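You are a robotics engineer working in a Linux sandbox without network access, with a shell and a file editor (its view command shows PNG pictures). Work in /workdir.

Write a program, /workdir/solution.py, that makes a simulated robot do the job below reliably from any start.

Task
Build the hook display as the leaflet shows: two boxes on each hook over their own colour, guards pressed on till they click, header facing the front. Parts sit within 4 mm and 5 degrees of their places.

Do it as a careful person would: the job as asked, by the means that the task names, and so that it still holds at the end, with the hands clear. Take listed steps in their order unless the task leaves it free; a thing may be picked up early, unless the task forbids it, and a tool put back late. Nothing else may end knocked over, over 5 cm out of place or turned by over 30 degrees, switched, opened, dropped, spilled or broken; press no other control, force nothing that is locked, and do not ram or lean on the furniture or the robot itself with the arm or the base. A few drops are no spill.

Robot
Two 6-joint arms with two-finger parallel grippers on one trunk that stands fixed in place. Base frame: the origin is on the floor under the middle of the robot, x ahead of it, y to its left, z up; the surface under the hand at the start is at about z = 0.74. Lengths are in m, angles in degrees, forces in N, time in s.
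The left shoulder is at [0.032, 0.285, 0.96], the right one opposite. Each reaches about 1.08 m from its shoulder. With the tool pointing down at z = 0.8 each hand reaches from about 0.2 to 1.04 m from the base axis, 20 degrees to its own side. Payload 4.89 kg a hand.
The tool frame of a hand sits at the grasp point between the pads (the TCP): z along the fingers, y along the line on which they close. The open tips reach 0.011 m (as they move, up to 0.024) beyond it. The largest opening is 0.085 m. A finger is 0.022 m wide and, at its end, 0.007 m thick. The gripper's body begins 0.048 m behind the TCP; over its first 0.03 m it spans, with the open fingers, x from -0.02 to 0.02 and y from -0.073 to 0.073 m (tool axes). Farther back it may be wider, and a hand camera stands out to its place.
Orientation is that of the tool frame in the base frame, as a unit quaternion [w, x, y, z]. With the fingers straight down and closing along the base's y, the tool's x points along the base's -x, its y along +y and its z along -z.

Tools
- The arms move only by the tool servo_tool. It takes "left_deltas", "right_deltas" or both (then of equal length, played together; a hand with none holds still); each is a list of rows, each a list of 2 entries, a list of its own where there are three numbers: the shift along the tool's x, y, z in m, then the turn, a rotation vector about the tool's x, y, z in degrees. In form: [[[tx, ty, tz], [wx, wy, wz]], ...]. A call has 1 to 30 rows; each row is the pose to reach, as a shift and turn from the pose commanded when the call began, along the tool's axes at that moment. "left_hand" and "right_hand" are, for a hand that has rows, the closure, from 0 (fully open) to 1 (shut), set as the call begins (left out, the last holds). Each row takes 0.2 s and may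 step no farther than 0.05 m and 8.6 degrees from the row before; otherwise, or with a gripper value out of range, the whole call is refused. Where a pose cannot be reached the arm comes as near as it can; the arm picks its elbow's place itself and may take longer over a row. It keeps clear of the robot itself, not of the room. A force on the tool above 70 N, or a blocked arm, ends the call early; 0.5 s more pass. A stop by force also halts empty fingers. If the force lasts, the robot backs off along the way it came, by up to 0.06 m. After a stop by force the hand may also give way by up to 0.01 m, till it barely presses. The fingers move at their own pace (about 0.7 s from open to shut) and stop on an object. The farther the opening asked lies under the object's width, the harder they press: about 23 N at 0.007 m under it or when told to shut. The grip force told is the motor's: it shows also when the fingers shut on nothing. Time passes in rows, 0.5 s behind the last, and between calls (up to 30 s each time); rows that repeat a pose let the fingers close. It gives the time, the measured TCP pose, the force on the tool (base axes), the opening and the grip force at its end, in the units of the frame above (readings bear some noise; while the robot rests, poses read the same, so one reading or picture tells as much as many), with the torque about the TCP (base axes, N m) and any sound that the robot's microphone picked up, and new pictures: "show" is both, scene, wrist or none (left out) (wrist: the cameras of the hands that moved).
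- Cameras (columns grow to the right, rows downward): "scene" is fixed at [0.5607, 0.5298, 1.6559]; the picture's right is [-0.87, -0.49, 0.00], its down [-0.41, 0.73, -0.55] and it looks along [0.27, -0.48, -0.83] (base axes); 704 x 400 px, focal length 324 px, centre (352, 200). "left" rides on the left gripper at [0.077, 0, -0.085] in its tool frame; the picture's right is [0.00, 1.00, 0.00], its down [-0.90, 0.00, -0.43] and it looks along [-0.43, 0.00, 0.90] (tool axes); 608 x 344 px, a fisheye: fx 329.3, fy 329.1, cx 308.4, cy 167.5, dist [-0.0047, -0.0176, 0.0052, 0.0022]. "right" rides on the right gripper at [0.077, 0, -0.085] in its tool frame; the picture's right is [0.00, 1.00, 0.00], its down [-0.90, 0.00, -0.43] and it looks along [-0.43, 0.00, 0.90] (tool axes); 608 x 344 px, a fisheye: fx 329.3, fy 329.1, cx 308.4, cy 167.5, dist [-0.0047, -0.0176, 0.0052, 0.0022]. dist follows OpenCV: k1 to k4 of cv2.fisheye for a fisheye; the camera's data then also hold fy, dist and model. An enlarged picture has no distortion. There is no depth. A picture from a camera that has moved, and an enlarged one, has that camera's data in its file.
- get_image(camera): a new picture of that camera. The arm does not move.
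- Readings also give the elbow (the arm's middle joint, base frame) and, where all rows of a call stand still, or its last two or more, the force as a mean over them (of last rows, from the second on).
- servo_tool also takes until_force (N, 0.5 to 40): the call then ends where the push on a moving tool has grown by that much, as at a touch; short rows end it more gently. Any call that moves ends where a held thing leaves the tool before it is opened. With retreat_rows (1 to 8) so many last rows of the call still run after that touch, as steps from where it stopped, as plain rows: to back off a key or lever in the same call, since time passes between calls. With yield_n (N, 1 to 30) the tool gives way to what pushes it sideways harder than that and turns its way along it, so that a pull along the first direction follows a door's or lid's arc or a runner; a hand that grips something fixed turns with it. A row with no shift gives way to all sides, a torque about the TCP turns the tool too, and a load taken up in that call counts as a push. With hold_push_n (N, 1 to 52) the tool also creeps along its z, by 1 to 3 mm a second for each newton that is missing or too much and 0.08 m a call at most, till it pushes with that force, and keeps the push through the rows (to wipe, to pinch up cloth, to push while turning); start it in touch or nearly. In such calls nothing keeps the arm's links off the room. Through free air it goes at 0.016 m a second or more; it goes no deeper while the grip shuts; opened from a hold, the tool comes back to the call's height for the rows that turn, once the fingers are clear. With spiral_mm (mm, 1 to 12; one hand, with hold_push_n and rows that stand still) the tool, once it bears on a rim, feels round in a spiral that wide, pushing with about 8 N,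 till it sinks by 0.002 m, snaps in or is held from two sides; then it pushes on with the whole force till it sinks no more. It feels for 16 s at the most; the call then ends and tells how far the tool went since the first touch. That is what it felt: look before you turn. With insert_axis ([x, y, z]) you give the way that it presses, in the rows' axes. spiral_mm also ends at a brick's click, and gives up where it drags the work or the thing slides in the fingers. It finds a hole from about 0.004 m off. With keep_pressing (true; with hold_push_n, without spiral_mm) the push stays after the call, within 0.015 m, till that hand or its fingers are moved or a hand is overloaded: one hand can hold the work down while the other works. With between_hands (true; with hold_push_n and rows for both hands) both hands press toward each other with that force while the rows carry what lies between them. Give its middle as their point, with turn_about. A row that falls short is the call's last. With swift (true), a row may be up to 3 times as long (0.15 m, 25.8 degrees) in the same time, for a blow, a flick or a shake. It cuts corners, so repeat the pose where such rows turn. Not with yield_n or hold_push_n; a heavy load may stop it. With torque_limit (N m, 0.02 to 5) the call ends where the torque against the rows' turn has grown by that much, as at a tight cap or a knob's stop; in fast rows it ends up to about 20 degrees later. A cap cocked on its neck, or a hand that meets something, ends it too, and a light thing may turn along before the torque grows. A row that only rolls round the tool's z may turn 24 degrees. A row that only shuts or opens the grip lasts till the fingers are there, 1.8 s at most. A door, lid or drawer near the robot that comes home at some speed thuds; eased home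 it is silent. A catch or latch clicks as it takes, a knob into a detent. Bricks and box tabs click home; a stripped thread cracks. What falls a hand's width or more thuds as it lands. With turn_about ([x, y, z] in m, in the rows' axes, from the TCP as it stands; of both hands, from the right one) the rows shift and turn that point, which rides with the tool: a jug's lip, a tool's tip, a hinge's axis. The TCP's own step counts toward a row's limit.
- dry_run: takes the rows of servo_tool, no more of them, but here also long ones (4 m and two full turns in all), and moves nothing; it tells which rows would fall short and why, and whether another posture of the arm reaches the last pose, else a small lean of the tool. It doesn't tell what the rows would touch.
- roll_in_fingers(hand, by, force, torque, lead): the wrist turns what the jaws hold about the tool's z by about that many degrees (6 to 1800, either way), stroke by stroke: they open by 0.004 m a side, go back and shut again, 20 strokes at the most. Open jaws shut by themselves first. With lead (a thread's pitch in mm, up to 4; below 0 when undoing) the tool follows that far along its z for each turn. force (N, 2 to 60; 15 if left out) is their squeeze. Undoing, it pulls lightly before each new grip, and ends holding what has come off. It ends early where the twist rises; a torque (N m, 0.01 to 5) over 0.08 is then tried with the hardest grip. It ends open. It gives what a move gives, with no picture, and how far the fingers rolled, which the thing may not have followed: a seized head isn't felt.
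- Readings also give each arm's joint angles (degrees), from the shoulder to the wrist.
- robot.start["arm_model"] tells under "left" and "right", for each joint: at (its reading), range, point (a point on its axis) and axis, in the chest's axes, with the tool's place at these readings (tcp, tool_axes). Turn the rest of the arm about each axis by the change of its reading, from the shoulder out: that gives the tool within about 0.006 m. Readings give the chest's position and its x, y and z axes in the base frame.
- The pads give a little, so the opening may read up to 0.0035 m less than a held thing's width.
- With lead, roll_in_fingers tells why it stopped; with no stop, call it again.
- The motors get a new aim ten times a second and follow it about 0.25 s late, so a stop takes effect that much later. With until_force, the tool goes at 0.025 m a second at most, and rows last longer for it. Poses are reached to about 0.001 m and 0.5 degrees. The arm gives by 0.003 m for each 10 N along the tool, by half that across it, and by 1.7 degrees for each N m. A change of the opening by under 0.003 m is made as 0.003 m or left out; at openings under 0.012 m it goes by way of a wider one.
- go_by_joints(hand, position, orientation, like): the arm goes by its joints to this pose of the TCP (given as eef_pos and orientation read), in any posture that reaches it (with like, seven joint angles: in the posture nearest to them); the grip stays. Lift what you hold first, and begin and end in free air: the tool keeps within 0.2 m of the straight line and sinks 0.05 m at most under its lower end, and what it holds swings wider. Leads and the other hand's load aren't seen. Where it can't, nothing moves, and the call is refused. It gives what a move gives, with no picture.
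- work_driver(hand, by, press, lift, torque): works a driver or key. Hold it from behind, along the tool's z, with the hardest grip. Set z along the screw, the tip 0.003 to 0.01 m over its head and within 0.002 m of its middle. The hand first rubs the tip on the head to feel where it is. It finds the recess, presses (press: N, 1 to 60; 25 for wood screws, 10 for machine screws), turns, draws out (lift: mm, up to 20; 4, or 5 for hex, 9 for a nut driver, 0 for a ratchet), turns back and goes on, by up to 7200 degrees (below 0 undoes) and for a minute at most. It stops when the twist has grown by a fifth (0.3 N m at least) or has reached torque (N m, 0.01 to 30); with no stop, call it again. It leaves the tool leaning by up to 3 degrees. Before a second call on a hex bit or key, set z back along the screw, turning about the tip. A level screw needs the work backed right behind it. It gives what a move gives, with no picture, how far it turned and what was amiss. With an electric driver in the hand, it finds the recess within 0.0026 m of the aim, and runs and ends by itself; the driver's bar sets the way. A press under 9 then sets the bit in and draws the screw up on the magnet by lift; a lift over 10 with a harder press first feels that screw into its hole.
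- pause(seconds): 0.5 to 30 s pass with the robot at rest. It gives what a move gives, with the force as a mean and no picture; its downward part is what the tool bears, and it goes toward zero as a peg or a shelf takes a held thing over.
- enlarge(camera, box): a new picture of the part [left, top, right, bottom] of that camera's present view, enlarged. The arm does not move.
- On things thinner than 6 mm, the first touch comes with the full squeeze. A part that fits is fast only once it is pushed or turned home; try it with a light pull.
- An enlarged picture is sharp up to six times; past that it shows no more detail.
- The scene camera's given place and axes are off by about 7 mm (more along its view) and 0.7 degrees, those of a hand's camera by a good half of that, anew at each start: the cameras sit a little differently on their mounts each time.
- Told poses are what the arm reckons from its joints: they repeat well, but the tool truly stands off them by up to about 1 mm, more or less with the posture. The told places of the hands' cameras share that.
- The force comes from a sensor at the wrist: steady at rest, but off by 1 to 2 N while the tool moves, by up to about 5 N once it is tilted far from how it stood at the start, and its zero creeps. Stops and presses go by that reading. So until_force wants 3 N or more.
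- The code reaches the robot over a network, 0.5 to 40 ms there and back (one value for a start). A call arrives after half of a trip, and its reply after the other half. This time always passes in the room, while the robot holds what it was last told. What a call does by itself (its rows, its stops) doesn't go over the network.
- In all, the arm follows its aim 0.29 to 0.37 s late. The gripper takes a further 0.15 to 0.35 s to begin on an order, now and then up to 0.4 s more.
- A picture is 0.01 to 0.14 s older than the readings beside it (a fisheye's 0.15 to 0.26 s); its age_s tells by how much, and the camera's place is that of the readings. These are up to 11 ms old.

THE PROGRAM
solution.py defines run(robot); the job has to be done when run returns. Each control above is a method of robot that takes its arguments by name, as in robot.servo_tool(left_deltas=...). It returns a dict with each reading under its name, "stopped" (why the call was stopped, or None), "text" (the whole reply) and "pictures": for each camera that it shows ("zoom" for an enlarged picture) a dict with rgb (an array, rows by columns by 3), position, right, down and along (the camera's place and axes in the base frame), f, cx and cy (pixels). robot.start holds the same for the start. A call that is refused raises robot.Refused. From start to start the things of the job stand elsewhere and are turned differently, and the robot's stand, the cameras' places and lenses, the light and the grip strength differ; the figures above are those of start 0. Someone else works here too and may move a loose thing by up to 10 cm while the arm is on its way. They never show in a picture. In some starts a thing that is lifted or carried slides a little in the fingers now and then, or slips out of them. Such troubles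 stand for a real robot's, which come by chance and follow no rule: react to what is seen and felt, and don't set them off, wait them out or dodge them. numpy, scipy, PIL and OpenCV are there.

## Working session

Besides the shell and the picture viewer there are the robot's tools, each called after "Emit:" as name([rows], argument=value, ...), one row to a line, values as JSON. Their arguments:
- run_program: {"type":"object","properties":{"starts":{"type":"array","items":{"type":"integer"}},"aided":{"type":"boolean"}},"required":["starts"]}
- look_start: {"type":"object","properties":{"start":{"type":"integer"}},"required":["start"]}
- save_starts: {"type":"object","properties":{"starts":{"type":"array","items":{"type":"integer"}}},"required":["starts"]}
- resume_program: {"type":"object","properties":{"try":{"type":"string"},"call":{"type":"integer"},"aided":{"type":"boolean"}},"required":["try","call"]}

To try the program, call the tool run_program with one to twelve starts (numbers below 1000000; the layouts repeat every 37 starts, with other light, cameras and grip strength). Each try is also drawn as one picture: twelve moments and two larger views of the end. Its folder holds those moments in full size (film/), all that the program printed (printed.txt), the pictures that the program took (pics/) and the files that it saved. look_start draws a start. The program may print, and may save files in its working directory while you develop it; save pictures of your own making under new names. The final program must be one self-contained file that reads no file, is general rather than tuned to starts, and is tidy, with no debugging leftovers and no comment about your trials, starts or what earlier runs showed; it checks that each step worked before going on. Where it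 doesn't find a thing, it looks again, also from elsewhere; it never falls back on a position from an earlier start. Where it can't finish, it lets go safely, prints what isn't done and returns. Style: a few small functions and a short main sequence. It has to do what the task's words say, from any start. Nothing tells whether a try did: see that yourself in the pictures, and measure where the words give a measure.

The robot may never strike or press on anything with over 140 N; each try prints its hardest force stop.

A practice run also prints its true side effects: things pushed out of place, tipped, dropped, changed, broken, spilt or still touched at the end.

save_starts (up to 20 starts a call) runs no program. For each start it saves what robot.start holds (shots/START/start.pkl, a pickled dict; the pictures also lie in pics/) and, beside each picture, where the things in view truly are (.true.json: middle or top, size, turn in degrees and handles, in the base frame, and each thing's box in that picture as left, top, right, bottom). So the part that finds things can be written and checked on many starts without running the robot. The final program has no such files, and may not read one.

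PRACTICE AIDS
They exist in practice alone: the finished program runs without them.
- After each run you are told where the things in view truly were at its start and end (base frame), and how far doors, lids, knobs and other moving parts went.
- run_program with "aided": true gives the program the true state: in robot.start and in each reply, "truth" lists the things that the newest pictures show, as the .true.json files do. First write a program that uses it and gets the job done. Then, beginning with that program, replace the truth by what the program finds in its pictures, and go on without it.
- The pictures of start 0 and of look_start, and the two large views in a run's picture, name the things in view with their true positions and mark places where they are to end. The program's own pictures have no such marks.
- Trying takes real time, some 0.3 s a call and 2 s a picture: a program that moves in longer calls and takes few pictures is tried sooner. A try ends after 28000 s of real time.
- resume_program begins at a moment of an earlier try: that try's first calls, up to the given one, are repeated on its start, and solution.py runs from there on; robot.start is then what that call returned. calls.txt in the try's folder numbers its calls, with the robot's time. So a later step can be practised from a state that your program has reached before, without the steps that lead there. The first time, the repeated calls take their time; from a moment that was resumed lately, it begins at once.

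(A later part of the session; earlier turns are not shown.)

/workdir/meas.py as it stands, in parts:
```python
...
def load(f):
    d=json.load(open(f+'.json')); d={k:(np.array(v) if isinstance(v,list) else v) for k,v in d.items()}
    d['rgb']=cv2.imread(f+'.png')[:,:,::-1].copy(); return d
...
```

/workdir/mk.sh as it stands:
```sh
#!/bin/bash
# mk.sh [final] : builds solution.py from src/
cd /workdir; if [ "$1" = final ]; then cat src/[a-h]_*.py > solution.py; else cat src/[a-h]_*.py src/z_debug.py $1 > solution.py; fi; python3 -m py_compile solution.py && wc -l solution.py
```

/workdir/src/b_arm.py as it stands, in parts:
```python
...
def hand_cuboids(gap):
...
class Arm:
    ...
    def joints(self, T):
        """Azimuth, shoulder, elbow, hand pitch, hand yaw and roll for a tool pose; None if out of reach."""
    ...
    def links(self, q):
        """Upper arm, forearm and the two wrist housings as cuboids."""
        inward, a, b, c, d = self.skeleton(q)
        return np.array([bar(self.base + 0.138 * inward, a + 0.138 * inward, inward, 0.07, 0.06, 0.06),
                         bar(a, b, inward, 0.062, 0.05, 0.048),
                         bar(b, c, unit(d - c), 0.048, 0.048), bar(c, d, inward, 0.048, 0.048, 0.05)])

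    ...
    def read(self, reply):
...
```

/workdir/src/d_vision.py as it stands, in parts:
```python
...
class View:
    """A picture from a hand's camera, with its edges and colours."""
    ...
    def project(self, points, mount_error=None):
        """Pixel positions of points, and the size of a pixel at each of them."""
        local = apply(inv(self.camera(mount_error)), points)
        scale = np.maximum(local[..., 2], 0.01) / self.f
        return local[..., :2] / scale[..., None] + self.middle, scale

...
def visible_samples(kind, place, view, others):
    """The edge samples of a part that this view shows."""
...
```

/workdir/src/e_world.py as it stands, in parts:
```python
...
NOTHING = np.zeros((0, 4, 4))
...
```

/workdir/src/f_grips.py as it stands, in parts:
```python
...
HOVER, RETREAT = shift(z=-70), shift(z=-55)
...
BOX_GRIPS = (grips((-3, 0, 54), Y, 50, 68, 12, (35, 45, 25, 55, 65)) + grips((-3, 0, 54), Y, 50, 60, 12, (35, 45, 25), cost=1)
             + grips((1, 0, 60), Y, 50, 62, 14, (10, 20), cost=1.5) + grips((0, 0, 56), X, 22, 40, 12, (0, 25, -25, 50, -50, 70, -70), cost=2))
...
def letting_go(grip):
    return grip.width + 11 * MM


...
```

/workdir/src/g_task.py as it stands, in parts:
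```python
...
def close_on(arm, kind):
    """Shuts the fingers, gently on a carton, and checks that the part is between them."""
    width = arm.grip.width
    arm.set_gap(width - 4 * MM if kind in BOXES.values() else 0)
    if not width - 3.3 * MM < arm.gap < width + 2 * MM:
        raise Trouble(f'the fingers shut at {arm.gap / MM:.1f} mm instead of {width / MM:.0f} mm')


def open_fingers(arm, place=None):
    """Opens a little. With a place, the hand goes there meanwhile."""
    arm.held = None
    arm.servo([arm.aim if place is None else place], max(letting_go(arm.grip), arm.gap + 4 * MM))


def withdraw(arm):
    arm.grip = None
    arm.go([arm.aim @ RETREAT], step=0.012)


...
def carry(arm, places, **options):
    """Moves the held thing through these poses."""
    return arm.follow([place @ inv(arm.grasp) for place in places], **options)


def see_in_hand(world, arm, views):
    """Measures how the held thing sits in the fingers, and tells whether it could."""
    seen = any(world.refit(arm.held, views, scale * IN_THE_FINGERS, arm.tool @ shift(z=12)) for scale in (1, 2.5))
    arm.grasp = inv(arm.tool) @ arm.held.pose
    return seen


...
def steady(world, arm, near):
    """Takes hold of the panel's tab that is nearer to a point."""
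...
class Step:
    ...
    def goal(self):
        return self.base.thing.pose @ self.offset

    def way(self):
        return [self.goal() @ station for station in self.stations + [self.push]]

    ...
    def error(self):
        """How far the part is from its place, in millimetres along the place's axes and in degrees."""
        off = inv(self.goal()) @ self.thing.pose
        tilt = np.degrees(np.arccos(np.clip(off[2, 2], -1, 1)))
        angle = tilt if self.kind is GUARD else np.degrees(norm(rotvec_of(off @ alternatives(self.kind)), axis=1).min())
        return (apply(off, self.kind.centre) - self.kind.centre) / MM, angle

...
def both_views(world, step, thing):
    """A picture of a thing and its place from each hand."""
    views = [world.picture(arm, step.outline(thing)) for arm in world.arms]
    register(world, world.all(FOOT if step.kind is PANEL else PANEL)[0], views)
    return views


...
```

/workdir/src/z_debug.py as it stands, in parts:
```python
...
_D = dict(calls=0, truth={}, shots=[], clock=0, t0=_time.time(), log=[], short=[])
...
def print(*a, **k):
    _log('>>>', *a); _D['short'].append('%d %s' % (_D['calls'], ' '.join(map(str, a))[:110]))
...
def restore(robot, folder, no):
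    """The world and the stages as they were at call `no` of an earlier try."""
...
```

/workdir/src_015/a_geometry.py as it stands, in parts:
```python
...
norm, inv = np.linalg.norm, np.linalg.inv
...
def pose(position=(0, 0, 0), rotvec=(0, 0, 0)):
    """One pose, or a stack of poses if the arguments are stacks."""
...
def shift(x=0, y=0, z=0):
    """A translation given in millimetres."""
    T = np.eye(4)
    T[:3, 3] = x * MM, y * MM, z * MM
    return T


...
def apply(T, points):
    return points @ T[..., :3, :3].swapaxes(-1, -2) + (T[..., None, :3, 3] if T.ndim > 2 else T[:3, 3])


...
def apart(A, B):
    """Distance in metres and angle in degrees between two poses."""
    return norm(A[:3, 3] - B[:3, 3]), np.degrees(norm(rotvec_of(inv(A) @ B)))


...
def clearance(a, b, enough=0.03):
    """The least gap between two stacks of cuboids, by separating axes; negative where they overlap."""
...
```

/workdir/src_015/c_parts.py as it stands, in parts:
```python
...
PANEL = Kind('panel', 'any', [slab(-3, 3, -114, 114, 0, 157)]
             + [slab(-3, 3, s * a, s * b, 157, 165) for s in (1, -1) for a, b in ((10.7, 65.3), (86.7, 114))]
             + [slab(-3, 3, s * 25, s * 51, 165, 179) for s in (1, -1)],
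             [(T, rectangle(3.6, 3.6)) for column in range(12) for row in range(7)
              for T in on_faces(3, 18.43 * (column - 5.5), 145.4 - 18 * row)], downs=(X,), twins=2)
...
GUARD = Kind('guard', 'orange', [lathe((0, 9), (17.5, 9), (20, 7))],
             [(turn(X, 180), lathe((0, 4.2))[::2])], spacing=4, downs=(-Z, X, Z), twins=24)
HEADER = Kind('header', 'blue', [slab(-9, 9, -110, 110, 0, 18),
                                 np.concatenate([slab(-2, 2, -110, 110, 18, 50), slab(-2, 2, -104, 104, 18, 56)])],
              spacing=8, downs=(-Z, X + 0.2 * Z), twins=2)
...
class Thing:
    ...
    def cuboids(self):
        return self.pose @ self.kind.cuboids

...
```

Emit:
run_program(starts=[2,10,38,40], aided=true)

```text
start 2: the program ran to its end; ended at 1673 s after 769 calls; force stops 0; side effects: none; picture: runs/017_start2/film.png
truly, at the start (base frame, m): peg panel middle [1.02, -0.343, 0.835], turned -82.0 degrees; header sign middle [0.963, 0.113, 0.768], turned 87.0 degrees; display hook middle [0.883, -0.275, 0.779], turned -112.0 degrees; lens wipes box middle [0.656, 0.148, 0.787], turned -100.0 degrees; lens wipes box middle [0.885, 0.252, 0.787], turned -116.0 degrees; display hook middle [0.865, -0.321, 0.779], turned -112.0 degrees; shoe wipes box middle [0.702, 0.268, 0.787], turned -14.0 degrees; shoe wipes box middle [0.886, 0.106, 0.787], turned 36.0 degrees; display hook middle [0.846, -0.368, 0.779], turned -112.0 degrees; stain wipes box middle [0.646, -0.026, 0.787], turned -86.0 degrees; stain wipes box middle [0.721, 0.134, 0.787], turned -97.0 degrees; tip guard middle [0.651, -0.233, 0.75], turned -83.0 degrees; tip guard middle [0.8, -0.424, 0.75], turned 116.0 degrees; tip guard middle [0.716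, -0.368, 0.75], turned -66.0 degrees; hook rest middle [0.89, -0.331, 0.768], turned -112.0 degrees; display foot middle [0.795, -0.1, 0.763], turned -90.0 degrees
truly, at the end (base frame, m): peg panel middle [0.834, -0.1, 0.845], turned -90.0 degrees; header sign middle [0.833, -0.099, 0.949], turned -90.0 degrees; display hook middle [0.795, -0.175, 0.895], turned -90.0 degrees; lens wipes box middle [0.805, -0.024, 0.847], turned -90.0 degrees; lens wipes box middle [0.778, -0.024, 0.846], turned -90.0 degrees; display hook middle [0.795, -0.024, 0.895], turned -90.0 degrees; shoe wipes box middle [0.783, -0.1, 0.847], turned -90.0 degrees; shoe wipes box middle [0.805, -0.1, 0.847], turned 90.0 degrees; display hook middle [0.795, -0.1, 0.895], turned -90.0 degrees; stain wipes box middle [0.799, -0.175, 0.847], turned -90.0 degrees; stain wipes box middle [0.775, -0.175, 0.846], turned -90.0 degrees; tip guard middle [0.751, -0.024, 0.883], turned -90.0 degrees; tip guard middle [0.751, -0.175, 0.883], turned 88.0 degrees; tip guard middle [0.751, -0.1, 0.883], turned -92.0 degrees
back: there is no grip on the rear teal box. | 562 amiss front red box [-8.3  0.2  1. ] 0.4 | 562 amiss front teal box [-5.2 -0.   1. ] 0.6 | 562 amiss rear red box [-8.7  0.2  1.4] 0.2 | 562 amiss rear yellow box [-3.3 -0.1  0.6] 0.9 | 562 amiss rear teal box [-2.5 -0.1  1.3] 0.7 | 562 Setback: there is no grip on the rear teal box. | 588 amiss front red box [-8.3  0.3  0.9] 0.4 | 588 amiss front teal box [-5.   0.1  0.9] 0.6 | 588 amiss rear red box [-8.7  0.2  1.1] 0.2 | 588 amiss rear yellow box [-3.2 -0.1  0.6] 0.9 | 588 Setback: there is no grip on the rear yellow box. | 612 amiss front red box [-8.4  0.3  1.1] 0.4 | 612 amiss front teal box [-5.2  0.   1. ] 0.6 | 612 amiss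 rear red box [-8.8  0.2  1.3] 0.2 | 612 amiss rear yellow box [-3.5 -0.1  0.5] 1.2 | 612 amiss rear teal box [-2.4 -0.   1.1] 0.7 | 612 Setback: there is no grip on the rear teal box. | 638 amiss front red box [-8.3  0.3  0.8] 0.4 | 638 amiss front teal box [-5.   0.1  0.9] 0.6 | 638 amiss rear red box [-8.6  0.3  1.1] 0.2 | 638 amiss rear yellow box [-3.2 -0.   0.4] 0.9 | 638 Setback: there is no grip on the rear yellow box. | 662 amiss front red box [-8.3  0.3  0.8] 0.4 | 662 amiss front teal box [-5.1  0.1  0.9] 0.6 | 662 amiss rear red box [-8.6  0.3  1.2] 0.2 | 662 amiss rear yellow box [-3.3 -0.1  0.7] 0.9 | 662 Setback: there is no grip on the rear yellow box. | 688 amiss front red box [-8.3  0.3  0.9] 0.4 | 688 amiss front teal box [-5.   0.1  0.8] 0.6 | 688 amiss rear red box [-8.7  0.2  1.3] 0.1 | 688 amiss rear yellow box [-3.2 -0.1  0.5] 0.9 | 688 Setback: there is no grip on the rear yellow box. | 712 amiss front red box [-8.2  0.3  0.8] 0.5 | 712 amiss front teal box [-5.   0.1  0.8] 0.6 | 712 amiss rear red box [-8.5  0.3  1. ] 0.2 | 712 amiss rear yellow box [-3.3 -0.   0.5] 1.0 | 712 Setback: there is no grip on the rear yellow box. | 738 amiss front red box [-8.3  0.4  0.8] 0.4 | 738 amiss front teal box [-5.   0.2  1. ] 0.6 | 738 amiss rear red box [-8.8  0.2  1. ] 0.2 | 738 amiss rear yellow box [-3.3  0.   0.5] 1.0 | 738 Setback: there is no grip on the rear yellow box. | 762 amiss front red box [-8.3  0.3  0.8] 0.4 | 762 amiss front teal box [-5.   0.1  0.8] 0.6 | 762 amiss rear red box [-8.6  0.2  1.2] 0.1 | 762 amiss rear yellow box [-3.2 -0.1  0.4] 1.0 | 762 amiss rear teal box [-2.4 -0.   1.1] 0.7 | 762 Setback: there is no grip on the rear teal box. | 766 Not done: rear teal box, rear yellow box, rear red box, front teal box, front red box | real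 1980 s

start 10: the program ran to its end; ended at 1628 s after 749 calls; force stops 0; side effects: none; picture: runs/017_start10/film.png
truly, at the start (base frame, m): peg panel middle [1.012, -0.323, 0.835], turned -88.0 degrees; header sign middle [1.003, -0.048, 0.768], turned 84.0 degrees; display hook middle [0.879, -0.295, 0.779], turned -118.0 degrees; lens wipes box middle [0.825, 0.152, 0.787], turned -90.0 degrees; lens wipes box middle [0.845, 0.265, 0.787], turned -51.0 degrees; display hook middle [0.855, -0.339, 0.779], turned -118.0 degrees; shoe wipes box middle [0.72, 0.319, 0.787], turned -88.0 degrees; shoe wipes box middle [0.916, 0.125, 0.787], turned -118.0 degrees; display hook middle [0.832, -0.383, 0.779], turned -118.0 degrees; stain wipes box middle [0.763, 0.107, 0.787], turned -76.0 degrees; stain wipes box middle [0.916, 0.209, 0.787], turned -84.0 degrees; tip guard middle [0.7, -0.244, 0.75], turned -55.0 degrees; tip guard middle [0.748, -0.321, 0.75], turned -120.0 degrees; tip guard middle [0.758, -0.446, 0.75], turned 49.0 degrees; hook rest middle [0.88, -0.352, 0.768], turned -118.0 degrees; display foot middle [0.845, -0.1, 0.763], turned -90.0 degrees
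truly, at the end (base frame, m): peg panel middle [0.884, -0.1, 0.846], turned -90.0 degrees; header sign middle [0.821, 0.227, 0.768], turned -90.0 degrees; display hook middle [0.845, -0.175, 0.895], turned -90.0 degrees; lens wipes box middle [0.854, -0.023, 0.847], turned -90.0 degrees; lens wipes box middle [0.82, -0.023, 0.846], turned -90.0 degrees; display hook middle [0.845, -0.023, 0.895], turned -90.0 degrees; shoe wipes box middle [0.854, -0.1, 0.847], turned -90.0 degrees; shoe wipes box middle [0.824, -0.1, 0.846], turned -90.0 degrees; display hook middle [0.845, -0.1, 0.895], turned -90.0 degrees; stain wipes box middle [0.846, -0.175, 0.847], turned -90.0 degrees; stain wipes box middle [0.822, -0.175, 0.846], turned -90.0 degrees; tip guard middle [0.801, -0.023, 0.883], turned -91.0 degrees; tip guard middle [0.801, -0.1, 0.883], turned -90.0 degrees; tip guard middle [0.801, -0.175, 0.883], turned 90.0 degrees; night pad pack middle [0.65, 0.812, 1.117], turned 1.0 degrees
8.6  0.4  0.5] 0.9 | 595 amiss front teal box [-13.1   0.1   1.1] 0.7 | 595 amiss rear red box [-11.4   0.6   0.1] 0.4 | 595 amiss rear yellow box [-4.7  0.2 -0.2] 1.3 | 595 amiss rear teal box [-3.1  0.   1.1] 0.4 | 595 Setback: there is no grip on the rear teal box. | 620 amiss front red box [-10.9   0.7   0.5] 0.3 | 620 amiss front yellow box [-8.6  0.2  0.4] 0.8 | 620 amiss front teal box [-13.2   0.    0.9] 0.6 | 620 amiss rear red box [-11.5   0.5   0.1] 0.6 | 620 amiss rear yellow box [-4.6  0.2 -0.3] 1.2 | 620 amiss rear teal box [-3.3 -0.   1. ] 0.4 | 620 Setback: there is no grip on the rear teal box. | 644 amiss front red box [-10.9   0.8   0.4] 0.3 | 644 amiss front yellow box [-8.6  0.4  0.4] 0.9 | 644 amiss front teal box [-13.1   0.2   1. ] 0.7 | 644 amiss rear red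 box [-11.7   0.5  -0.1] 0.9 | 644 amiss rear yellow box [-4.6  0.3 -0.3] 1.2 | 644 amiss rear teal box [-3.1  0.   1. ] 0.4 | 644 Setback: there is no grip on the rear teal box. | 669 amiss front red box [-10.9   0.8   0.5] 0.3 | 669 amiss front yellow box [-8.6  0.3  0.4] 0.9 | 669 amiss front teal box [-13.2   0.2   1.1] 0.7 | 669 amiss rear red box [-11.6   0.5  -0. ] 0.8 | 669 amiss rear yellow box [-4.8  0.2 -0.3] 1.5 | 669 amiss rear teal box [-3.1  0.   1. ] 0.4 | 669 Setback: there is no grip on the rear teal box. | 693 amiss front red box [-10.9   0.8   0.6] 0.4 | 693 amiss front yellow box [-8.7  0.3  0.6] 0.9 | 693 amiss front teal box [-13.2   0.    0.9] 0.7 | 693 amiss rear red box [-11.7   0.5   0.1] 0.7 | 693 amiss rear yellow box [-4.7  0.2 -0.3] 1.3 | 693 amiss rear teal box [-3.2 -0.   0.9] 0.4 | 693 Setback: there is no grip on the rear teal box. | 718 amiss front red box [-11.    0.8   0.7] 0.3 | 718 amiss front yellow box [-8.6  0.3  0.5] 0.8 | 718 amiss front teal box [-13.2   0.1   1. ] 0.6 | 718 amiss rear red box [-11.6   0.5   0.2] 0.6 | 718 amiss rear yellow box [-4.8  0.2 -0.2] 1.5 | 718 amiss rear teal box [-3.2 -0.   1.1] 0.4 | 718 Setback: there is no grip on the rear teal box. | 742 amiss front red box [-10.9   0.7   0.6] 0.3 | 742 amiss front yellow box [-8.6  0.3  0.5] 0.8 | 742 amiss front teal box [-13.3   0.    1. ] 0.6 | 742 amiss rear red box [-11.6   0.5   0.2] 0.6 | 742 amiss rear yellow box [-4.7  0.1 -0.1] 1.3 | 742 amiss rear teal box [-3.2 -0.   1. ] 0.5 | 742 Setback: there is no grip on the rear teal box. | 746 Not done: rear teal box, rear yellow box, rear red box, front teal box, front yellow box, front red box, heade | real 1979 s

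start 38: the program ran to its end; ended at 1477 s after 621 calls; force stops 0; side effects: none; picture: runs/017_start38/film.png
truly, at the start (base frame, m): peg panel middle [1.012, -0.428, 0.835], turned -103.0 degrees; header sign middle [1.042, 0.027, 0.768], turned -66.0 degrees; display hook middle [0.878, -0.357, 0.779], turned -90.0 degrees; lens wipes box middle [0.726, 0.152, 0.787], turned -90.0 degrees; lens wipes box middle [0.797, 0.193, 0.787], turned -78.0 degrees; display hook middle [0.878, -0.407, 0.779], turned -90.0 degrees; shoe wipes box middle [0.875, 0.315, 0.787], turned -94.0 degrees; shoe wipes box middle [0.904, 0.082, 0.787], turned -118.0 degrees; display hook middle [0.878, -0.457, 0.779], turned -90.0 degrees; stain wipes box middle [0.74, 0.079, 0.787], turned -101.0 degrees; stain wipes box middle [0.945, 0.191, 0.787], turned -119.0 degrees; tip guard middle [0.685, -0.274, 0.75], turned -61.0 degrees; tip guard middle [0.731, -0.288, 0.75], turned 106.0 degrees; tip guard middle [0.784, -0.332, 0.75], turned -80.0 degrees; hook rest middle [0.906, -0.407, 0.768], turned -90.0 degrees; display foot middle [0.845, -0.1, 0.763], turned -90.0 degrees
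truly, at the end (base frame, m): peg panel middle [1.011, -0.429, 0.835], turned -103.0 degrees; header sign middle [1.042, 0.027, 0.768], turned -66.0 degrees; display hook middle [0.878, -0.357, 0.779], turned -90.0 degrees; lens wipes box middle [0.726, 0.152, 0.787], turned -90.0 degrees; lens wipes box middle [0.797, 0.193, 0.787], turned -78.0 degrees; display hook middle [0.878, -0.407, 0.779], turned -90.0 degrees; shoe wipes box middle [0.875, 0.315, 0.787], turned -94.0 degrees; shoe wipes box middle [0.904, 0.082, 0.787], turned -118.0 degrees; display hook middle [0.878, -0.457, 0.779], turned -90.0 degrees; stain wipes box middle [0.74, 0.079, 0.787], turned -101.0 degrees; stain wipes box middle [0.945, 0.191, 0.787], turned -119.0 degrees; tip guard middle [0.685, -0.274, 0.75], turned -61.0 degrees; tip guard middle [0.731, -0.288, 0.75], turned 106.0 degrees; tip guard middle [0.784, -0.332, 0.75], turned -80.0 degrees; night pad pack middle [0.65, 0.812, 1.117], turned 1.0 degrees

44 Setback: the panel slipped out of the fingers. | 80 Setback: the fingers shut at 0.0 mm instead of 26 mm. | 115 Setback: the fingers shut at 0.0 mm instead of 26 mm. | 151 Setback: the fingers shut at 0.0 mm instead of 26 mm. | 186 Setback: the fingers shut at 0.0 mm instead of 26 mm. | 222 Setback: the fingers shut at 0.0 mm instead of 26 mm. | 257 Setback: the fingers shut at 0.0 mm instead of 26 mm. | 293 Setback: the fingers shut at 0.0 mm instead of 26 mm. | 328 Setback: the fingers shut at 0.0 mm instead of 26 mm. | 364 Setback: the fingers shut at 0.0 mm instead of 26 mm. | 399 Setback: the fingers shut at 0.0 mm instead of 26 mm. | 435 Setback: the fingers shut at 0.0 mm instead of 26 mm. | 470 Setback: the fingers shut at 0.0 mm instead of 26 mm. | 506 Setback: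 the fingers shut at 0.0 mm instead of 26 mm. | 541 Setback: the fingers shut at 0.0 mm instead of 26 mm. | 577 Setback: the fingers shut at 0.0 mm instead of 26 mm. | 612 Setback: the fingers shut at 0.0 mm instead of 26 mm. | 618 Not done: panel, hook over teal, hook over yellow, hook over red, rear teal box, rear yellow box, rear red box | real 1613 s

start 40: the program ran to its end; ended at 1683 s after 773 calls; force stops 0; side effects: none; picture: runs/017_start40/film.png
truly, at the start (base frame, m): peg panel middle [1.006, -0.336, 0.835], turned -64.0 degrees; header sign middle [0.948, 0.099, 0.768], turned -97.0 degrees; display hook middle [0.776, -0.278, 0.779], turned -66.0 degrees; lens wipes box middle [0.66, 0.263, 0.787], turned -111.0 degrees; lens wipes box middle [0.811, 0.332, 0.787], turned -101.0 degrees; display hook middle [0.796, -0.324, 0.779], turned -66.0 degrees; shoe wipes box middle [0.659, 0.353, 0.787], turned 162.0 degrees; shoe wipes box middle [0.778, 0.177, 0.787], turned -109.0 degrees; display hook middle [0.816, -0.369, 0.779], turned -66.0 degrees; stain wipes box middle [0.852, 0.145, 0.787], turned -98.0 degrees; stain wipes box middle [0.703, 0.174, 0.787], turned 34.0 degrees; tip guard middle [0.676, -0.175, 0.75], turned -69.0 degrees; tip guard middle [0.635, -0.208, 0.75], turned -64.0 degrees; tip guard middle [0.675, -0.336, 0.75], turned -144.0 degrees; hook rest middle [0.822, -0.312, 0.768], turned -66.0 degrees; display foot middle [0.795, -0.05, 0.763], turned -90.0 degrees
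truly, at the end (base frame, m): peg panel middle [0.834, -0.05, 0.845], turned -90.0 degrees; header sign middle [0.833, -0.049, 0.949], turned -90.0 degrees; display hook middle [0.795, 0.026, 0.895], turned -90.0 degrees; lens wipes box middle [0.786, 0.026, 0.847], turned -90.0 degrees; lens wipes box middle [0.764, 0.026, 0.846], turned -90.0 degrees; display hook middle [0.795, -0.049, 0.895], turned -90.0 degrees; shoe wipes box middle [0.803, -0.049, 0.847], turned 90.0 degrees; shoe wipes box middle [0.781, -0.049, 0.847], turned -90.0 degrees; display hook middle [0.795, -0.125, 0.895], turned -90.0 degrees; stain wipes box middle [0.777, -0.125, 0.846], turned -90.0 degrees; stain wipes box middle [0.799, -0.125, 0.847], turned 90.0 degrees; tip guard middle [0.751, 0.026, 0.882], turned -96.0 degrees; tip guard middle [0.751, -0.049, 0.883], turned -91.0 degrees; tip guard middle [0.751, -0.125, 0.883], turned -88.0 degrees
ar teal box [-22.   -0.2   0.4] 0.1 | 566 Setback: there is no grip on the rear teal box. | 592 amiss front red box [-5.3 -0.1 -0.3] 0.9 | 592 amiss front teal box [ 2.6 -0.3  0.3] 0.2 | 592 amiss rear red box [-8.1 -0.   0.4] 0.6 | 592 amiss rear yellow box [-4.5  0.2  0.4] 0.3 | 592 amiss rear teal box [-21.8  -0.3   0.3] 0.2 | 592 Setback: there is no grip on the rear teal box. | 616 amiss front red box [-5.5 -0.1 -0.1] 0.7 | 616 amiss front teal box [ 2.6 -0.3  0.4] 0.2 | 616 amiss rear red box [-8.2  0.1  0.6] 0.4 | 616 amiss rear yellow box [-4.3 -0.5  0.5] 1.5 | 616 amiss rear teal box [-21.8  -0.3   0.3] 0.3 | 616 Setback: there is no grip on the rear teal box. | 642 amiss front red box [-5.4 -0.1 -0.3] 0.8 | 642 amiss front teal box [ 2.7 -0.2  0.4] 0.2 | 642 amiss rear red box [-8.1  0.1  0.5] 0.5 | 642 amiss rear yellow box [-4.6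  0.3  0.3] 0.5 | 642 amiss rear teal box [-21.8  -0.2   0.3] 0.1 | 642 Setback: there is no grip on the rear teal box. | 666 amiss front red box [-5.4 -0.1 -0.3] 0.8 | 666 amiss front teal box [ 2.7 -0.3  0.4] 0.2 | 666 amiss rear red box [-8.2  0.1  0.6] 0.6 | 666 amiss rear yellow box [-4.6  0.3  0.4] 0.4 | 666 amiss rear teal box [-21.8  -0.3   0.4] 0.3 | 666 Setback: there is no grip on the rear teal box. | 692 amiss front red box [-5.3 -0.2 -0.3] 0.9 | 692 amiss rear red box [-8.1 -0.   0.6] 0.6 | 692 amiss rear yellow box [-4.6  0.2  0.4] 0.4 | 692 amiss rear teal box [-22.   -0.4   0.4] 0.2 | 692 Setback: there is no grip on the rear teal box. | 716 amiss front red box [-5.3 -0.1 -0.4] 0.9 | 716 amiss front teal box [ 2.6 -0.3  0.7] 0.2 | 716 amiss rear red box [-8.2  0.1  0.5] 0.8 | 716 amiss rear yellow box [-4.6  0.2  0.4] 0.2 | 716 amiss rear teal box [-21.9  -0.3   0.4] 0.2 | 716 Setback: there is no grip on the rear teal box. | 742 amiss front red box [-5.4 -0.  -0.5] 0.8 | 742 amiss front teal box [ 2.7 -0.2  0.5] 0.3 | 742 amiss rear red box [-8.2  0.1  0.5] 0.5 | 742 amiss rear yellow box [-4.6  0.3  0.3] 0.4 | 742 amiss rear teal box [-21.8  -0.2   0.3] 0.2 | 742 Setback: there is no grip on the rear teal box. | 766 amiss front red box [-5.4 -0.  -0.4] 0.7 | 766 amiss front teal box [ 2.8 -0.1  0.2] 0.2 | 766 amiss rear red box [-8.2  0.   0.4] 0.5 | 766 amiss rear yellow box [-4.5  0.3  0.2] 0.4 | 766 amiss rear teal box [-21.8  -0.2   0.3] 0.1 | 766 Setback: there is no grip on the rear teal box. | 770 Not done: rear teal box, rear yellow box, rear red box, front teal box, front red box | real 2137 s
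```

```bash
cd /workdir; sed -n '/PICK panel/,$p' runs/017_start38/log.txt | head -42 | cut -c1-150 | grep -v "refit \(tea\|yel\|red\|gua\)"; python3 - <<'E'
import pickle, numpy as np
for r in ('017_start40','017_start10','017_start2'):
    S=pickle.load(open(f'/workdir/runs/{r}/shots.pkl','rb'))['shots']
    print(r); prev=None
    for s in S:
        if s['no']>400: break
        b=sorted((round(-t['centre'][1],2), round(t['centre'][0]*1e3)) for t in s['truth'] or [] if 'box' in t['name'] and 0.848>t['centre'][2]>0.84)
        line=' '.join('%d'%x for y,x in b)
        if line!=prev: print('  ',s['no'],line,end=';')
        prev=line
    print()
E
```

```text
 35 100s PICK panel right grip 0 cost 0.5 [1011.2 -428.2  836.1]
 38 110s    refit panel [38] q 0.96 ok [ 0.9 -0.6 -1.1] [-0.1 -0.1  0.2] E [ 0.1 -0.8  0. ] tilt 0
 44 119s    stopped: stopped in row 5 (right hand): the held thing left the tool; the commanded pose is now the measured one
 44 119s >>> Setback: the panel slipped out of the fingers.
 44 119s RECOVER
 44 119s    open right None [-1.2  1.5 -0.5]
 62 162s INSPECT
 72 190s    refit foot [65, 67, 70, 72] q 0.95 ok [ 0.3 -0.2  0. ] [-0.   0.  -0.1] E [-0.8 -1.1 -0. ] tilt 0
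 72 190s    lacking []
 72 190s PICK panel right grip 10 cost 0.4 [1011.5 -428.7  869.7]
 75 197s    refit panel [75] q 0.62 ok [ 0.6 -1.5  1. ] [ 0.2  0.  -0.2] E [ 1.2 -1.2 35.7] tilt 0
 80 206s >>> Setback: the fingers shut at 0.0 mm instead of 26 mm.
 80 206s RECOVER
 80 206s    open right None [-1.5  0.6 -1.1]
 97 242s INSPECT
107 274s    refit foot [100, 102, 105, 107] q 0.94 ok [ 0.2 -0.   0. ] [-0.   0.  -0.1] E [-0.8 -1.1  0. ] tilt 0
107 274s    lacking []
107 274s PICK panel right grip 2 cost 0.6 [1011.2 -429.3  870.7]
110 280s    refit panel [110] q 0.58 ok [ 0.9 -0.5  0.2] [0.  0.  0.1] E [ 1.1 -0.8 35.9] tilt 0
115 289s >>> Setback: the fingers shut at 0.0 mm instead of 26 mm.
115 289s RECOVER
115 289s    open right None [-1.   0.9 -0.5]
133 330s INSPECT
143 358s    refit foot [136, 138, 141, 143] q 0.95 ok [-0.1  0.2  0. ] [-0.   0.  -0.2] E [-1.  -0.9  0. ] tilt 0
143 358s    lacking []
143 358s PICK panel right grip 12 cost 0.6 [1012.2 -428.7  870.9]
146 365s    refit panel [146] q 0.58 ok [-0.  -1.6  0.3] [0.  0.  0.5] E [ 1.2 -1.4 36.2] tilt 0
151 374s >>> Setback: the fingers shut at 0.0 mm instead of 26 mm.
151 374s RECOVER
151 374s    open right None [-0.9  0.9 -1.6]
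168 411s INSPECT
178 441s    refit foot [171, 173, 176, 178] q 0.91 ok [0.2 0.1 0. ] [-0.  0. -0.] E [-0.8 -1.   0. ] tilt 0
178 441s    lacking []
178 441s PICK panel right grip 4 cost 0.8 [1011.5 -429.3  871.2]
181 448s    refit panel [181] q 0.59 ok [-0.  -0.7 -0.3] [0.1 0.  0.1] E [ 0.4 -1.  35.9] tilt 0
186 457s >>> Setback: the fingers shut at 0.0 mm instead of 26 mm.
186 457s RECOVER
186 457s    open right None [-0.8  0.8 -0.2]
204 498s INSPECT
214 527s    refit foot [207, 209, 212, 214] q 0.94 ok [0.2 0.2 0. ] [-0.   0.  -0.1] E [-0.8 -0.8  0. ] tilt 0
214 527s    lacking []
214 527s PICK panel right grip 14 cost 0.7 [1011.8 -428.9  870.9]
017_start40
   4 ;   131 808;   150 808 806;   169 808 806 808;   187 782 807 806 808;   205 782 806 781 805 808;   223 781 806 781 805 783 807;   255 776 799 781 803 778 801;   284 769 792 780 803 778 801;   313 764 786 781 803 777 799;
017_start10
   4 ;   124 776;   130 857;   149 855 857;   168 854 857 857;   186 832 855 857 857;   205 831 855 857 833 857;   223 830 854 832 857 832 857;   253 827 854 831 857 828 853;   282 824 854 825 856 823 849;   311 822 854 824 856 822 847;   342 820 854 824 854 822 846;
017_start2
   4 ;   131 807;   150 807 807;   170 807 806 808;   190 782 807 805 808;   208 780 807 783 805 808;   226 780 807 783 805 782 808;   256 778 805 783 805 782 808;   285 778 805 783 805 782 804;   314 778 805 783 805 775 799;
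```

```bash
cd /workdir && sed -n '/PICK guard/,/PICK header/p' runs/017_start40/log.txt | grep -v "refit" | cut -c1-120 | head -50; for r in 2 10 40; do grep ">>>" runs/017_start$r/log.txt | head -7 | cut -c1-110; done
```

```text
224 438s PICK guard right grip 0 cost 2.1 [ 676.9 -175.   750. ]
235 468s    gap 17.5 force [ 1.   0.  -0.3]
241 480s      guard [736.7  26.4 883.1] [ 1.3 -0.3  0.6]
248 494s      guard [754.9  25.9 883.3] [ 0.6 -0.2  0. ]
249 495s      guard [761.6  27.4 883.2] [-9.7 -0.2  0.6]
250 496s    heard:  snap
250 496s      guard [762.7  27.4 883.6] [-16.9  -1.7   1.2]
250 496s    open right [762.7  27.4 883.6] [-16.9  -1.7   1.2]
252 500s    open left None [ 1.2 -0.3  0.4]
256 503s CHECK guard over teal [-0.5  0.1  0.1] 0.1 deg done
256 503s PICK guard right grip 0 cost 1.8 [ 635.4 -207.7  750. ]
265 523s    gap 17.5 force [-0.1 -0.2 -0.8]
271 535s      guard [736.9 -49.9 883.8] [ 0.2 -0.3 -0.3]
278 548s      guard [754.3 -49.1 883.9] [ 0.4 -0.2 -0.2]
279 549s    heard:  snap
279 549s      guard [762.6 -49.  884.2] [-10.7  -0.3   0.1]
279 549s    open right [762.6 -49.  884.2] [-10.7  -0.3   0.1]
281 553s    open left None [ 0.6 -0.5  1.5]
285 556s CHECK guard over yellow [-0.9  0.6 -0. ] 0.4 deg done
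285 556s PICK guard right grip 0 cost 1.6 [ 675.9 -335.9  750. ]
294 575s    gap 17.5 force [ 1.8  0.3 -0.3]
300 587s      guard [ 738.1 -124.7  883.4] [0.8 0.2 0.1]
307 600s      guard [ 755.8 -124.4  883.8] [ 0.5 -0.2  0.2]
308 601s    heard:  snap
308 601s      guard [ 762.3 -124.1  885. ] [-10.8  -2.    0.9]
308 601s    open right [ 762.3 -124.1  885. ] [-10.8  -2.    0.9]
310 604s    open left None [ 1.3 -2.1  0.8]
314 608s CHECK guard over red [-1.1 -0.2  0.3] 0.1 deg done
314 608s PICK header left grip 16 cost 2.3 [948.7  99.7 768. ]
324 624s >>> set down header
362 702s >>> amiss front red box [-8.5  0.3  1.2] 0.5
362 702s >>> amiss front teal box [-5.5  0.   1.1] 0.5
362 702s >>> amiss rear red box [-8.8  0.3  1.3] 0.4
362 702s >>> amiss rear yellow box [-3.4 -0.1  0.9] 0.8
362 702s >>> amiss rear teal box [-2.6 -0.   1.2] 0.7
362 702s >>> Setback: there is no grip on the rear teal box.
321 606s >>> set down header
343 657s >>> Setback: the panel is not where it was.
343 657s >>> set down header
375 730s >>> amiss front red box [-10.9   0.7   0.5] 0.4
375 730s >>> amiss front yellow box [-8.6  0.3  0.4] 0.9
375 730s >>> amiss front teal box [-13.2   0.1   0.9] 0.7
375 730s >>> amiss rear red box [-11.4   0.5   0.2] 0.3
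335 645s >>> amiss header [ 0.8  3.2 -3.5] 1.0
366 704s >>> amiss front red box [-5.3 -0.1 -0.2] 0.9
366 704s >>> amiss front teal box [ 3.4 -0.3  1.4] 1.4
366 704s >>> amiss rear red box [-8.1  0.1  0.8] 0.5
366 704s >>> amiss rear yellow box [-4.3  0.2  0.4] 0.2
366 704s >>> amiss rear teal box [-21.   -0.3   1.4] 1.4
366 704s >>> Setback: there is no grip on the rear teal box.
```

```bash
cd /workdir && cat > exp.py <<'E'

def _b(tag):
    T = _D.get('last') or []
    b = sorted((round(-t['centre'][1], 2), round(t['centre'][0] * 1e3)) for t in T if 'box' in t['name'])
    builtins.print('%.1f' % _D['clock'], tag, ' '.join('%d' % x for y, x in b), [(t['centre'][0], t['tilt']) for t in T if t['name'] == 'peg panel'])
def _run(robot):
    w, stages = restore(robot, '017_start40', 240)
    L, R = w.arms; step = stages[4][0]
    see_in_hand(w, R, both_views(w, step, R.held))
    twin = min(GUARD.twins, key=lambda t: apart(step.goal() @ t, R.held.pose)[1])
    hover = step.way()[0] @ twin
    robot.get_image(camera='scene'); _b('start')
    def wait(s=4): robot.pause(seconds=s); _b('   waited')
    carry(R, [hover]); wait()
    steady(w, L, hover[:3, 3]); _b('steadied'); wait(); wait()
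    open_fingers(L); _b('helper open'); wait()
    close_on(L, PANEL); _b('closed again'); wait()
    carry(R, [hover @ shift(z=-18)], step=0.006, settle=0); _b('18'); wait()
    carry(R, [hover @ shift(z=-27)], step=0.006, settle=0); _b('27 ' + R.heard[:8] + str(R.force)); wait()
    carry(R, [hover @ shift(z=-33)], step=0.006, settle=0); _b('33 ' + R.heard[:8] + str(R.force)); wait()
    open_fingers(R, hover @ shift(z=-24) @ inv(R.grasp)); _b('guard free'); wait()
    withdraw(R); _b('withdrawn'); wait()
    open_fingers(L); _b('helper open'); wait()
def _score(r): return ''
E
grep -n "\[239, 240\]" runs/017_start40/log.txt | head -2; ./mk.sh exp.py
```

```text
105:240 478s    refit panel [239, 240] q 0.81 ok [-0.7  0.4 -0. ] [-0.  -0.1  0. ] E [-0.5  0.6  1. ] tilt 1
106:240 478s    refit guard [239, 240] q 0.50 ok [-1.  -0.5  0.1] [-0.1 -0.2  0.1] E [0.1 1.2 0.1] tilt 91
1672 solution.py
```

Emit:
resume_program(try="017_start40", call=240, aided=true)

```text
start 40: the program ran to its end; ended at 554 s after 29 calls; force stops 0; side effects: none; picture: runs/018_start40/film.png
truly, at the start (base frame, m): peg panel middle [1.006, -0.336, 0.835], turned -64.0 degrees; header sign middle [0.948, 0.099, 0.768], turned -97.0 degrees; display hook middle [0.776, -0.278, 0.779], turned -66.0 degrees; lens wipes box middle [0.66, 0.263, 0.787], turned -111.0 degrees; lens wipes box middle [0.811, 0.332, 0.787], turned -101.0 degrees; display hook middle [0.796, -0.324, 0.779], turned -66.0 degrees; shoe wipes box middle [0.659, 0.353, 0.787], turned 162.0 degrees; shoe wipes box middle [0.778, 0.177, 0.787], turned -109.0 degrees; display hook middle [0.816, -0.369, 0.779], turned -66.0 degrees; stain wipes box middle [0.852, 0.145, 0.787], turned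 -98.0 degrees; stain wipes box middle [0.703, 0.174, 0.787], turned 34.0 degrees; tip guard middle [0.676, -0.175, 0.75], turned -69.0 degrees; tip guard middle [0.635, -0.208, 0.75], turned -64.0 degrees; tip guard middle [0.675, -0.336, 0.75], turned -144.0 degrees; hook rest middle [0.822, -0.312, 0.768], turned -66.0 degrees; display foot middle [0.795, -0.05, 0.763], turned -90.0 degrees
truly, at the end (base frame, m): peg panel middle [0.834, -0.05, 0.845], turned -90.0 degrees; header sign middle [0.948, 0.099, 0.768], turned -97.0 degrees; display hook middle [0.795, 0.026, 0.895], turned -90.0 degrees; lens wipes box middle [0.801, 0.026, 0.847], turned -90.0 degrees; lens wipes box middle [0.779, 0.026, 0.847], turned -90.0 degrees; display hook middle [0.795, -0.049, 0.895], turned -90.0 degrees; shoe wipes box middle [0.804, -0.049, 0.847], turned 90.0 degrees; shoe wipes box middle [0.78, -0.049, 0.847], turned -90.0 degrees; display hook middle [0.795, -0.126, 0.895], turned -90.0 degrees; stain wipes box middle [0.773, -0.126, 0.846], turned -90.0 degrees; stain wipes box middle [0.795, -0.126, 0.847], turned 90.0 degrees; tip guard middle [0.751, 0.026, 0.883], turned -96.0 degrees; tip guard middle [0.635, -0.208, 0.75], turned -64.0 degrees; tip guard middle [0.675, -0.336, 0.75], turned -144.0 degrees; display foot middle [0.795, -0.05, 0.763], turned -90.0 degrees; hook rest middle [0.822, -0.312, 0.768], turned -66.0 degrees
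0.0 start 781 806 781 805 783 807 [(0.834, 1)]
484.7    waited 781 806 781 805 783 807 [(0.834, 1)]
497.2 steadied 781 806 781 805 784 807 [(0.834, 1)]
501.7    waited 781 806 781 805 780 803 [(0.834, 1)]
506.3    waited 781 806 781 805 776 799 [(0.834, 1)]
507.7 helper open 780 805 780 804 774 797 [(0.834, 1)]
512.3    waited 780 805 780 804 774 797 [(0.834, 1)]
513.9 closed again 780 805 780 804 774 797 [(0.834, 1)]
518.5    waited 780 802 780 804 774 796 [(0.834, 1)]
519.7 18 780 802 780 804 774 796 [(0.834, 1)]
524.3    waited 780 802 780 804 774 796 [(0.834, 1)]
525.3 27 [-6.9 -0.3  0.3] 780 802 781 804 774 796 [(0.835, 0)]
529.9    waited 780 802 781 805 774 796 [(0.835, 0)]
530.8 33  snap[-17.6  -2.3   1.6] 781 803 781 805 775 797 [(0.835, 0)]
535.3    waited 781 803 781 805 775 797 [(0.835, 0)]
536.8 guard free 780 802 780 804 774 796 [(0.834, 0)]
541.3    waited 780 802 780 804 774 796 [(0.834, 1)]
543.4 withdrawn 780 802 780 804 774 796 [(0.834, 1)]
547.9    waited 780 802 780 804 774 796 [(0.834, 1)]
549.2 helper open 779 801 780 804 773 795 [(0.834, 1)]
553.7    waited 779 801 780 804 773 795 [(0.834, 1)]

 | real 571 s
```

```bash
cd /workdir && cat > off.py <<'E'
# offline access to saved states of a try
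import pickle, glob, json, time, sys, os, builtins
os.chdir('/tmp')
for f in sorted(glob.glob('/workdir/src/[a-h]_*.py')) + ['/workdir/src/z_debug.py']: exec(compile(open(f).read(), f, 'exec'))
print = builtins.print
def _log(*a):
    if VERBOSE: print(*a)
VERBOSE = False
class Dummy:
    start = pickle.load(open('/workdir/shots/0/start.pkl', 'rb'))
def saved(folder): return pickle.load(open(f'/workdir/runs/{folder}/shots.pkl', 'rb'))
def state(folder, no):
    w, stages = restore(Dummy(), folder, no); S = saved(folder); s = [s for s in S['states'] + S['shots'] if s['no'] == no][0]
    for a in w.arms: a.tool, a.gap = s['tools'][a.name], s['gaps'][a.name]
    return w, stages
def view(w, folder, no):
    s = [s for s in saved(folder)['shots'] if s['no'] == no][0]
    rgb = cv2.imread(f'/workdir/runs/{folder}/pics/{no:03d}_zoom.png')[..., ::-1]
    arm = w.arms[s['arm'] == 'right']; arm.white_balance = s['balance']
    v = View(dict(s['pic'], rgb=rgb), arm, s['body']); v.rgb = np.ascontiguousarray(rgb); v.no = no; v.truth = s['truth']; return v
def draw(view, things, scale=1, crop=None):
    im = cv2.resize(view.rgb, None, fx=scale, fy=scale, interpolation=cv2.INTER_CUBIC)
    for t in things:
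        s = visible_samples(t.kind, t.pose, view, np.concatenate([NOTHING] + [o.cuboids() for o in things if o is not t]))
        if not len(s): continue
        a, b = (view.project(apply(t.pose, t.kind.points[s] + d * t.kind.tangents[s]))[0] for d in (-0.0008, 0.0008))
        for p, q in zip(a, b): cv2.line(im, *(tuple((((e + .5) * scale - .5) * 16).astype(int).tolist()) for e in (p, q)), (255, 0, 255), 1, cv2.LINE_AA, 4)
    if crop is not None:
        c = (view.project(np.array(crop[0])[None])[0][0] * scale).astype(int); h = crop[1]
        im = np.pad(im, ((2000, 2000), (2000, 2000), (0, 0)))[c[1] + 2000 - h:c[1] + 2000 + h, c[0] + 2000 - h:c[0] + 2000 + h]
    return im
def sheet(ims, cols, scale=1):
    ims = list(ims)
    while len(ims) % cols: ims.append(np.zeros_like(ims[0]))
    m = np.vstack([np.hstack(ims[i:i + cols]) for i in range(0, len(ims), cols)])
    cv2.imwrite('/workdir/v/m.png', cv2.resize(m, None, fx=scale, fy=scale, interpolation=cv2.INTER_AREA)[:, :, ::-1])
def blockers(w, arm, T, gap, *skip):
    q = arm.joints(T)
    if q is None: return 'unreachable'
    H = np.concatenate([T @ hand_cuboids(round(gap, 3)), arm.links(q)]); out = []
    for t in [t for t in w.things if t not in skip] + [None]:
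        C = w.furniture if t is None else t.cuboids()
        c = [(clearance(H[i:i + 1], C), i) for i in range(len(H))]
        if min(c)[0] < 0.002: out.append((t.kind.name if t else 'furniture', round(min(c)[0] * 1e3, 1), min(c)[1]))
    return out
E
python3 - <<'E'
exec(open('/workdir/off.py').read())
w,st=state('017_start2',362)
print([ (s['no'],s['tag']) for s in saved('017_start2')['states']][14:20])
step=st[2][2]; t=step.thing; print(step.name, step.error())
for gi,g in enumerate(BOX_GRIPS[:20]):
    if gi%2==0 and gi>9 or gi==0:
      for tw in t.kind.twins:
        T=t.pose@tw@g.taken
        if T[0,2]>0: print(gi,[blockers(w,w.arms[1],P,gap,t) for P,gap in ((T,g.opening),(T,g.width),(T@HOVER,g.opening),(step.goal()@inv(t.pose)@T,letting_go(g)))])
E
```

```text
[(331, 'work'), (351, 'inspect'), (362, 'work'), (362, 'recover'), (378, 'inspect'), (388, 'work')]
rear red box (array([-8.8,  0.3,  1.3]), np.float64(0.37023749199699996))
0 [[('yellow box', np.float64(-5.4), 3), ('guard', np.float64(-8.8), 5), ('guard', np.float64(-0.2), 12), ('hook', np.float64(0.6), 5)], [('yellow box', np.float64(-7.9), 5), ('red box', np.float64(-0.1), 0), ('guard', np.float64(-0.4), 5), ('guard', np.float64(-0.2), 12)], [], [('yellow box', np.float64(-11.4), 5), ('guard', np.float64(-2.9), 5), ('guard', np.float64(-1.6), 12)]]
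10 [[('yellow box', np.float64(-6.6), 3), ('guard', np.float64(-4.9), 5), ('guard', np.float64(-0.2), 12)], [('yellow box', np.float64(-7.9), 5), ('red box', np.float64(-0.1), 0), ('guard', np.float64(-0.4), 5), ('guard', np.float64(-0.2), 12)], [], [('yellow box', np.float64(-11.4), 5), ('guard', np.float64(-2.9), 5), ('guard', np.float64(-1.6), 12)]]
12 [[('yellow box', np.float64(-1.0), 5), ('guard', np.float64(-5.6), 5), ('guard', np.float64(-5.0), 12)], [('yellow box', np.float64(-2.9), 5), ('red box', np.float64(-0.1), 0), ('guard', np.float64(-1.8), 5), ('guard', np.float64(-5.0), 12)], [], [('yellow box', np.float64(-9.9), 5), ('guard', np.float64(-6.3), 5), ('guard', np.float64(-10.9), 12), ('hook', np.float64(1.2), 12)]]
14 [[('yellow box', np.float64(-7.9), 3), ('guard', np.float64(-1.2), 5)], [('yellow box', np.float64(-9.3), 5), ('red box', np.float64(-0.1), 0), ('guard', np.float64(2.0), 5)], [], [('yellow box', np.float64(-1.2), 5), ('yellow box', np.float64(-11.5), 5)]]
16 [[('header', np.float64(-8.3), 15), ('yellow box', np.float64(-0.2), 3)], [('header', np.float64(-8.3), 15), ('yellow box', np.float64(-1.7), 5), ('red box', np.float64(1.3), 0)], [], [('header', np.float64(-11.5), 15), ('yellow box', np.float64(0.9), 3), ('yellow box', np.float64(1.3), 5)]]
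18 [[('yellow box', np.float64(-1.7), 3)], [('yellow box', np.float64(-3.2), 5), ('red box', np.float64(-0.1), 0)], [], [('yellow box', np.float64(1.6), 3), ('yellow box', np.float64(-4.7), 5)]]
```

```bash
cd /workdir && sed -n '/^32[4-9] /,/^34[3] /p' runs/017_start10/log.txt | cut -c1-140 | tail -8; sed -n '/PICK header/,/CHECK header/p' runs/017_start40/log.txt | cut -c1-140 | head -12;  grep -A12 "amiss header" runs/017_start40/log.txt | cut -c1-140 | head -12; python3 - <<'E'
exec(open('/workdir/off.py').read())
ims=[]
for f,nos in (('017_start10',(342,343)),('017_start40',(334,335))):
    for n in nos:
        w,st=state(f,n); v=view(w,f,n); im=draw(v,[t for t in w.things if t.kind in (PANEL,HEADER)] ); print(im.shape); ims.append(cv2.resize(im,(640,int(640*im.shape[0]/im.shape[1]))))
h=max(i.shape[0] for i in ims); sheet([np.pad(i,((0,h-i.shape[0]),(0,0),(0,0))) for i in ims],2)
E
```

```text
324 617s    refit header [324] q 0.80 ok [-0.6  3.3 -0.7] [ 0.6 -0.2 -0. ] E [-0.6  2.9 -1.3] tilt 1
326 621s    open left [820.7 229.9 739.5] [-0.3  0.3  0.8]
328 624s PICK header left grip 56 cost 1.8 [820.8 230.  767.5]
331 632s    refit header [331] q 0.55 ok [ 0.6 -2.   0.1] [-0.1  0.   0. ] E [-0.7  1.  -0.4] tilt 0
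337 641s    gap 3.9 force [ 1.4 -1.   0.8]
343 657s    refit panel [342, 343] q 0.00 FAILED [0. 0. 0.] [ 0. -0.  0.] E [-0.7  0.6  1. ] tilt 1
314 608s PICK header left grip 16 cost 2.3 [948.7  99.7 768. ]
317 615s    refit header [317] q 0.56 ok [-0.9 -0.5 -0.2] [-0.1 -0.1 -0. ] E [-0.1  0.3 -0.2] tilt 0
323 625s    gap 3.9 force [-0.8  0.8 -0.3]
329 638s    refit panel [328, 329] q 0.81 ok [ 0.9 -0.7  0. ] [-0.   0.2  0.1] E [ 0.6  0.2 -0. ] tilt 1
329 638s    refit header [328, 329] q 0.70 ok [ 0.2  0.7 -0.5] [-1.4 -0.4  0.1] E [ 0.2  0.9 -1.5] tilt 1
331 642s    open left [834.4 -49.9 921.7] [-1.8  0.6  1.3]
335 645s    refit panel [334, 335] q 0.59 ok [-0.6 -0.  -0. ] [ 0.  -0.1 -0. ] E [0.  0.2 1. ] tilt 1
335 645s    refit header [334, 335] q 0.72 ok [ 0.9  3.2 -3.5] [-1.  -0.1  0.2] E [ 0.7  3.5 -3. ] tilt 1
335 645s print evidence 0.000
335 645s CHECK header [ 0.8  3.2 -3.5] 1.0 deg NOT DONE
335 645s PICK header right grip 0 cost 0.8 [833.7 -46.5 946. ]
345 665s    gap 3.9 force [ 1.4  0.  -0.8]
335 645s >>> amiss header [ 0.8  3.2 -3.5] 1.0
335 645s PICK header right grip 0 cost 0.8 [833.7 -46.5 946. ]
345 665s    gap 3.9 force [ 1.4  0.  -0.8]
349 671s    refit panel [348, 349] q 0.92 ok [-0.1  0.6 -0. ] [ 0.   0.  -0.1] E [-0.   0.9  1. ] tilt 1
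349 671s    refit header [348, 349] q 0.69 ok [ 0.2 -4.1  1.9] [ 1.3 -0.   0.2] E [ 0.4 -0.6 -1.4] tilt 1
351 675s    open right [833.4 -49.5 920.4] [ 1.9 -0.9  0.3]
355 678s    refit panel [354, 355] q 0.92 ok [-0.2  1.  -0. ] [-0. -0.  0.] E [-0.2  1.8  1. ] tilt 1
355 678s    refit header [354, 355] q 0.77 ok [ 0.8  0.1 -2.4] [0.5 0.1 0.1] E [ 0.4  1.  -1.9] tilt 1
355 678s print evidence 0.000
355 678s CHECK header [ 0.7  0.1 -2.4] 0.5 deg done
355 678s INSPECT
366 704s    refit panel [359, 361, 364, 366] q 0.85 ok [ 0.5 -1.4  0. ] [-0.  -0.   0.1] E [0.3 0.5 1. ] tilt 1[ WARN:0@0.971] global loadsave.cpp:275 findDecoder imread_('/workdir/runs/017_start10/pics/342_zoom.png'): can't open/read file: check file path/integrity
Traceback (most recent call last):
  File "<stdin>", line 5, in <module>
  File "<string>", line 18, in view
TypeError: 'NoneType' object is not subscriptable
```

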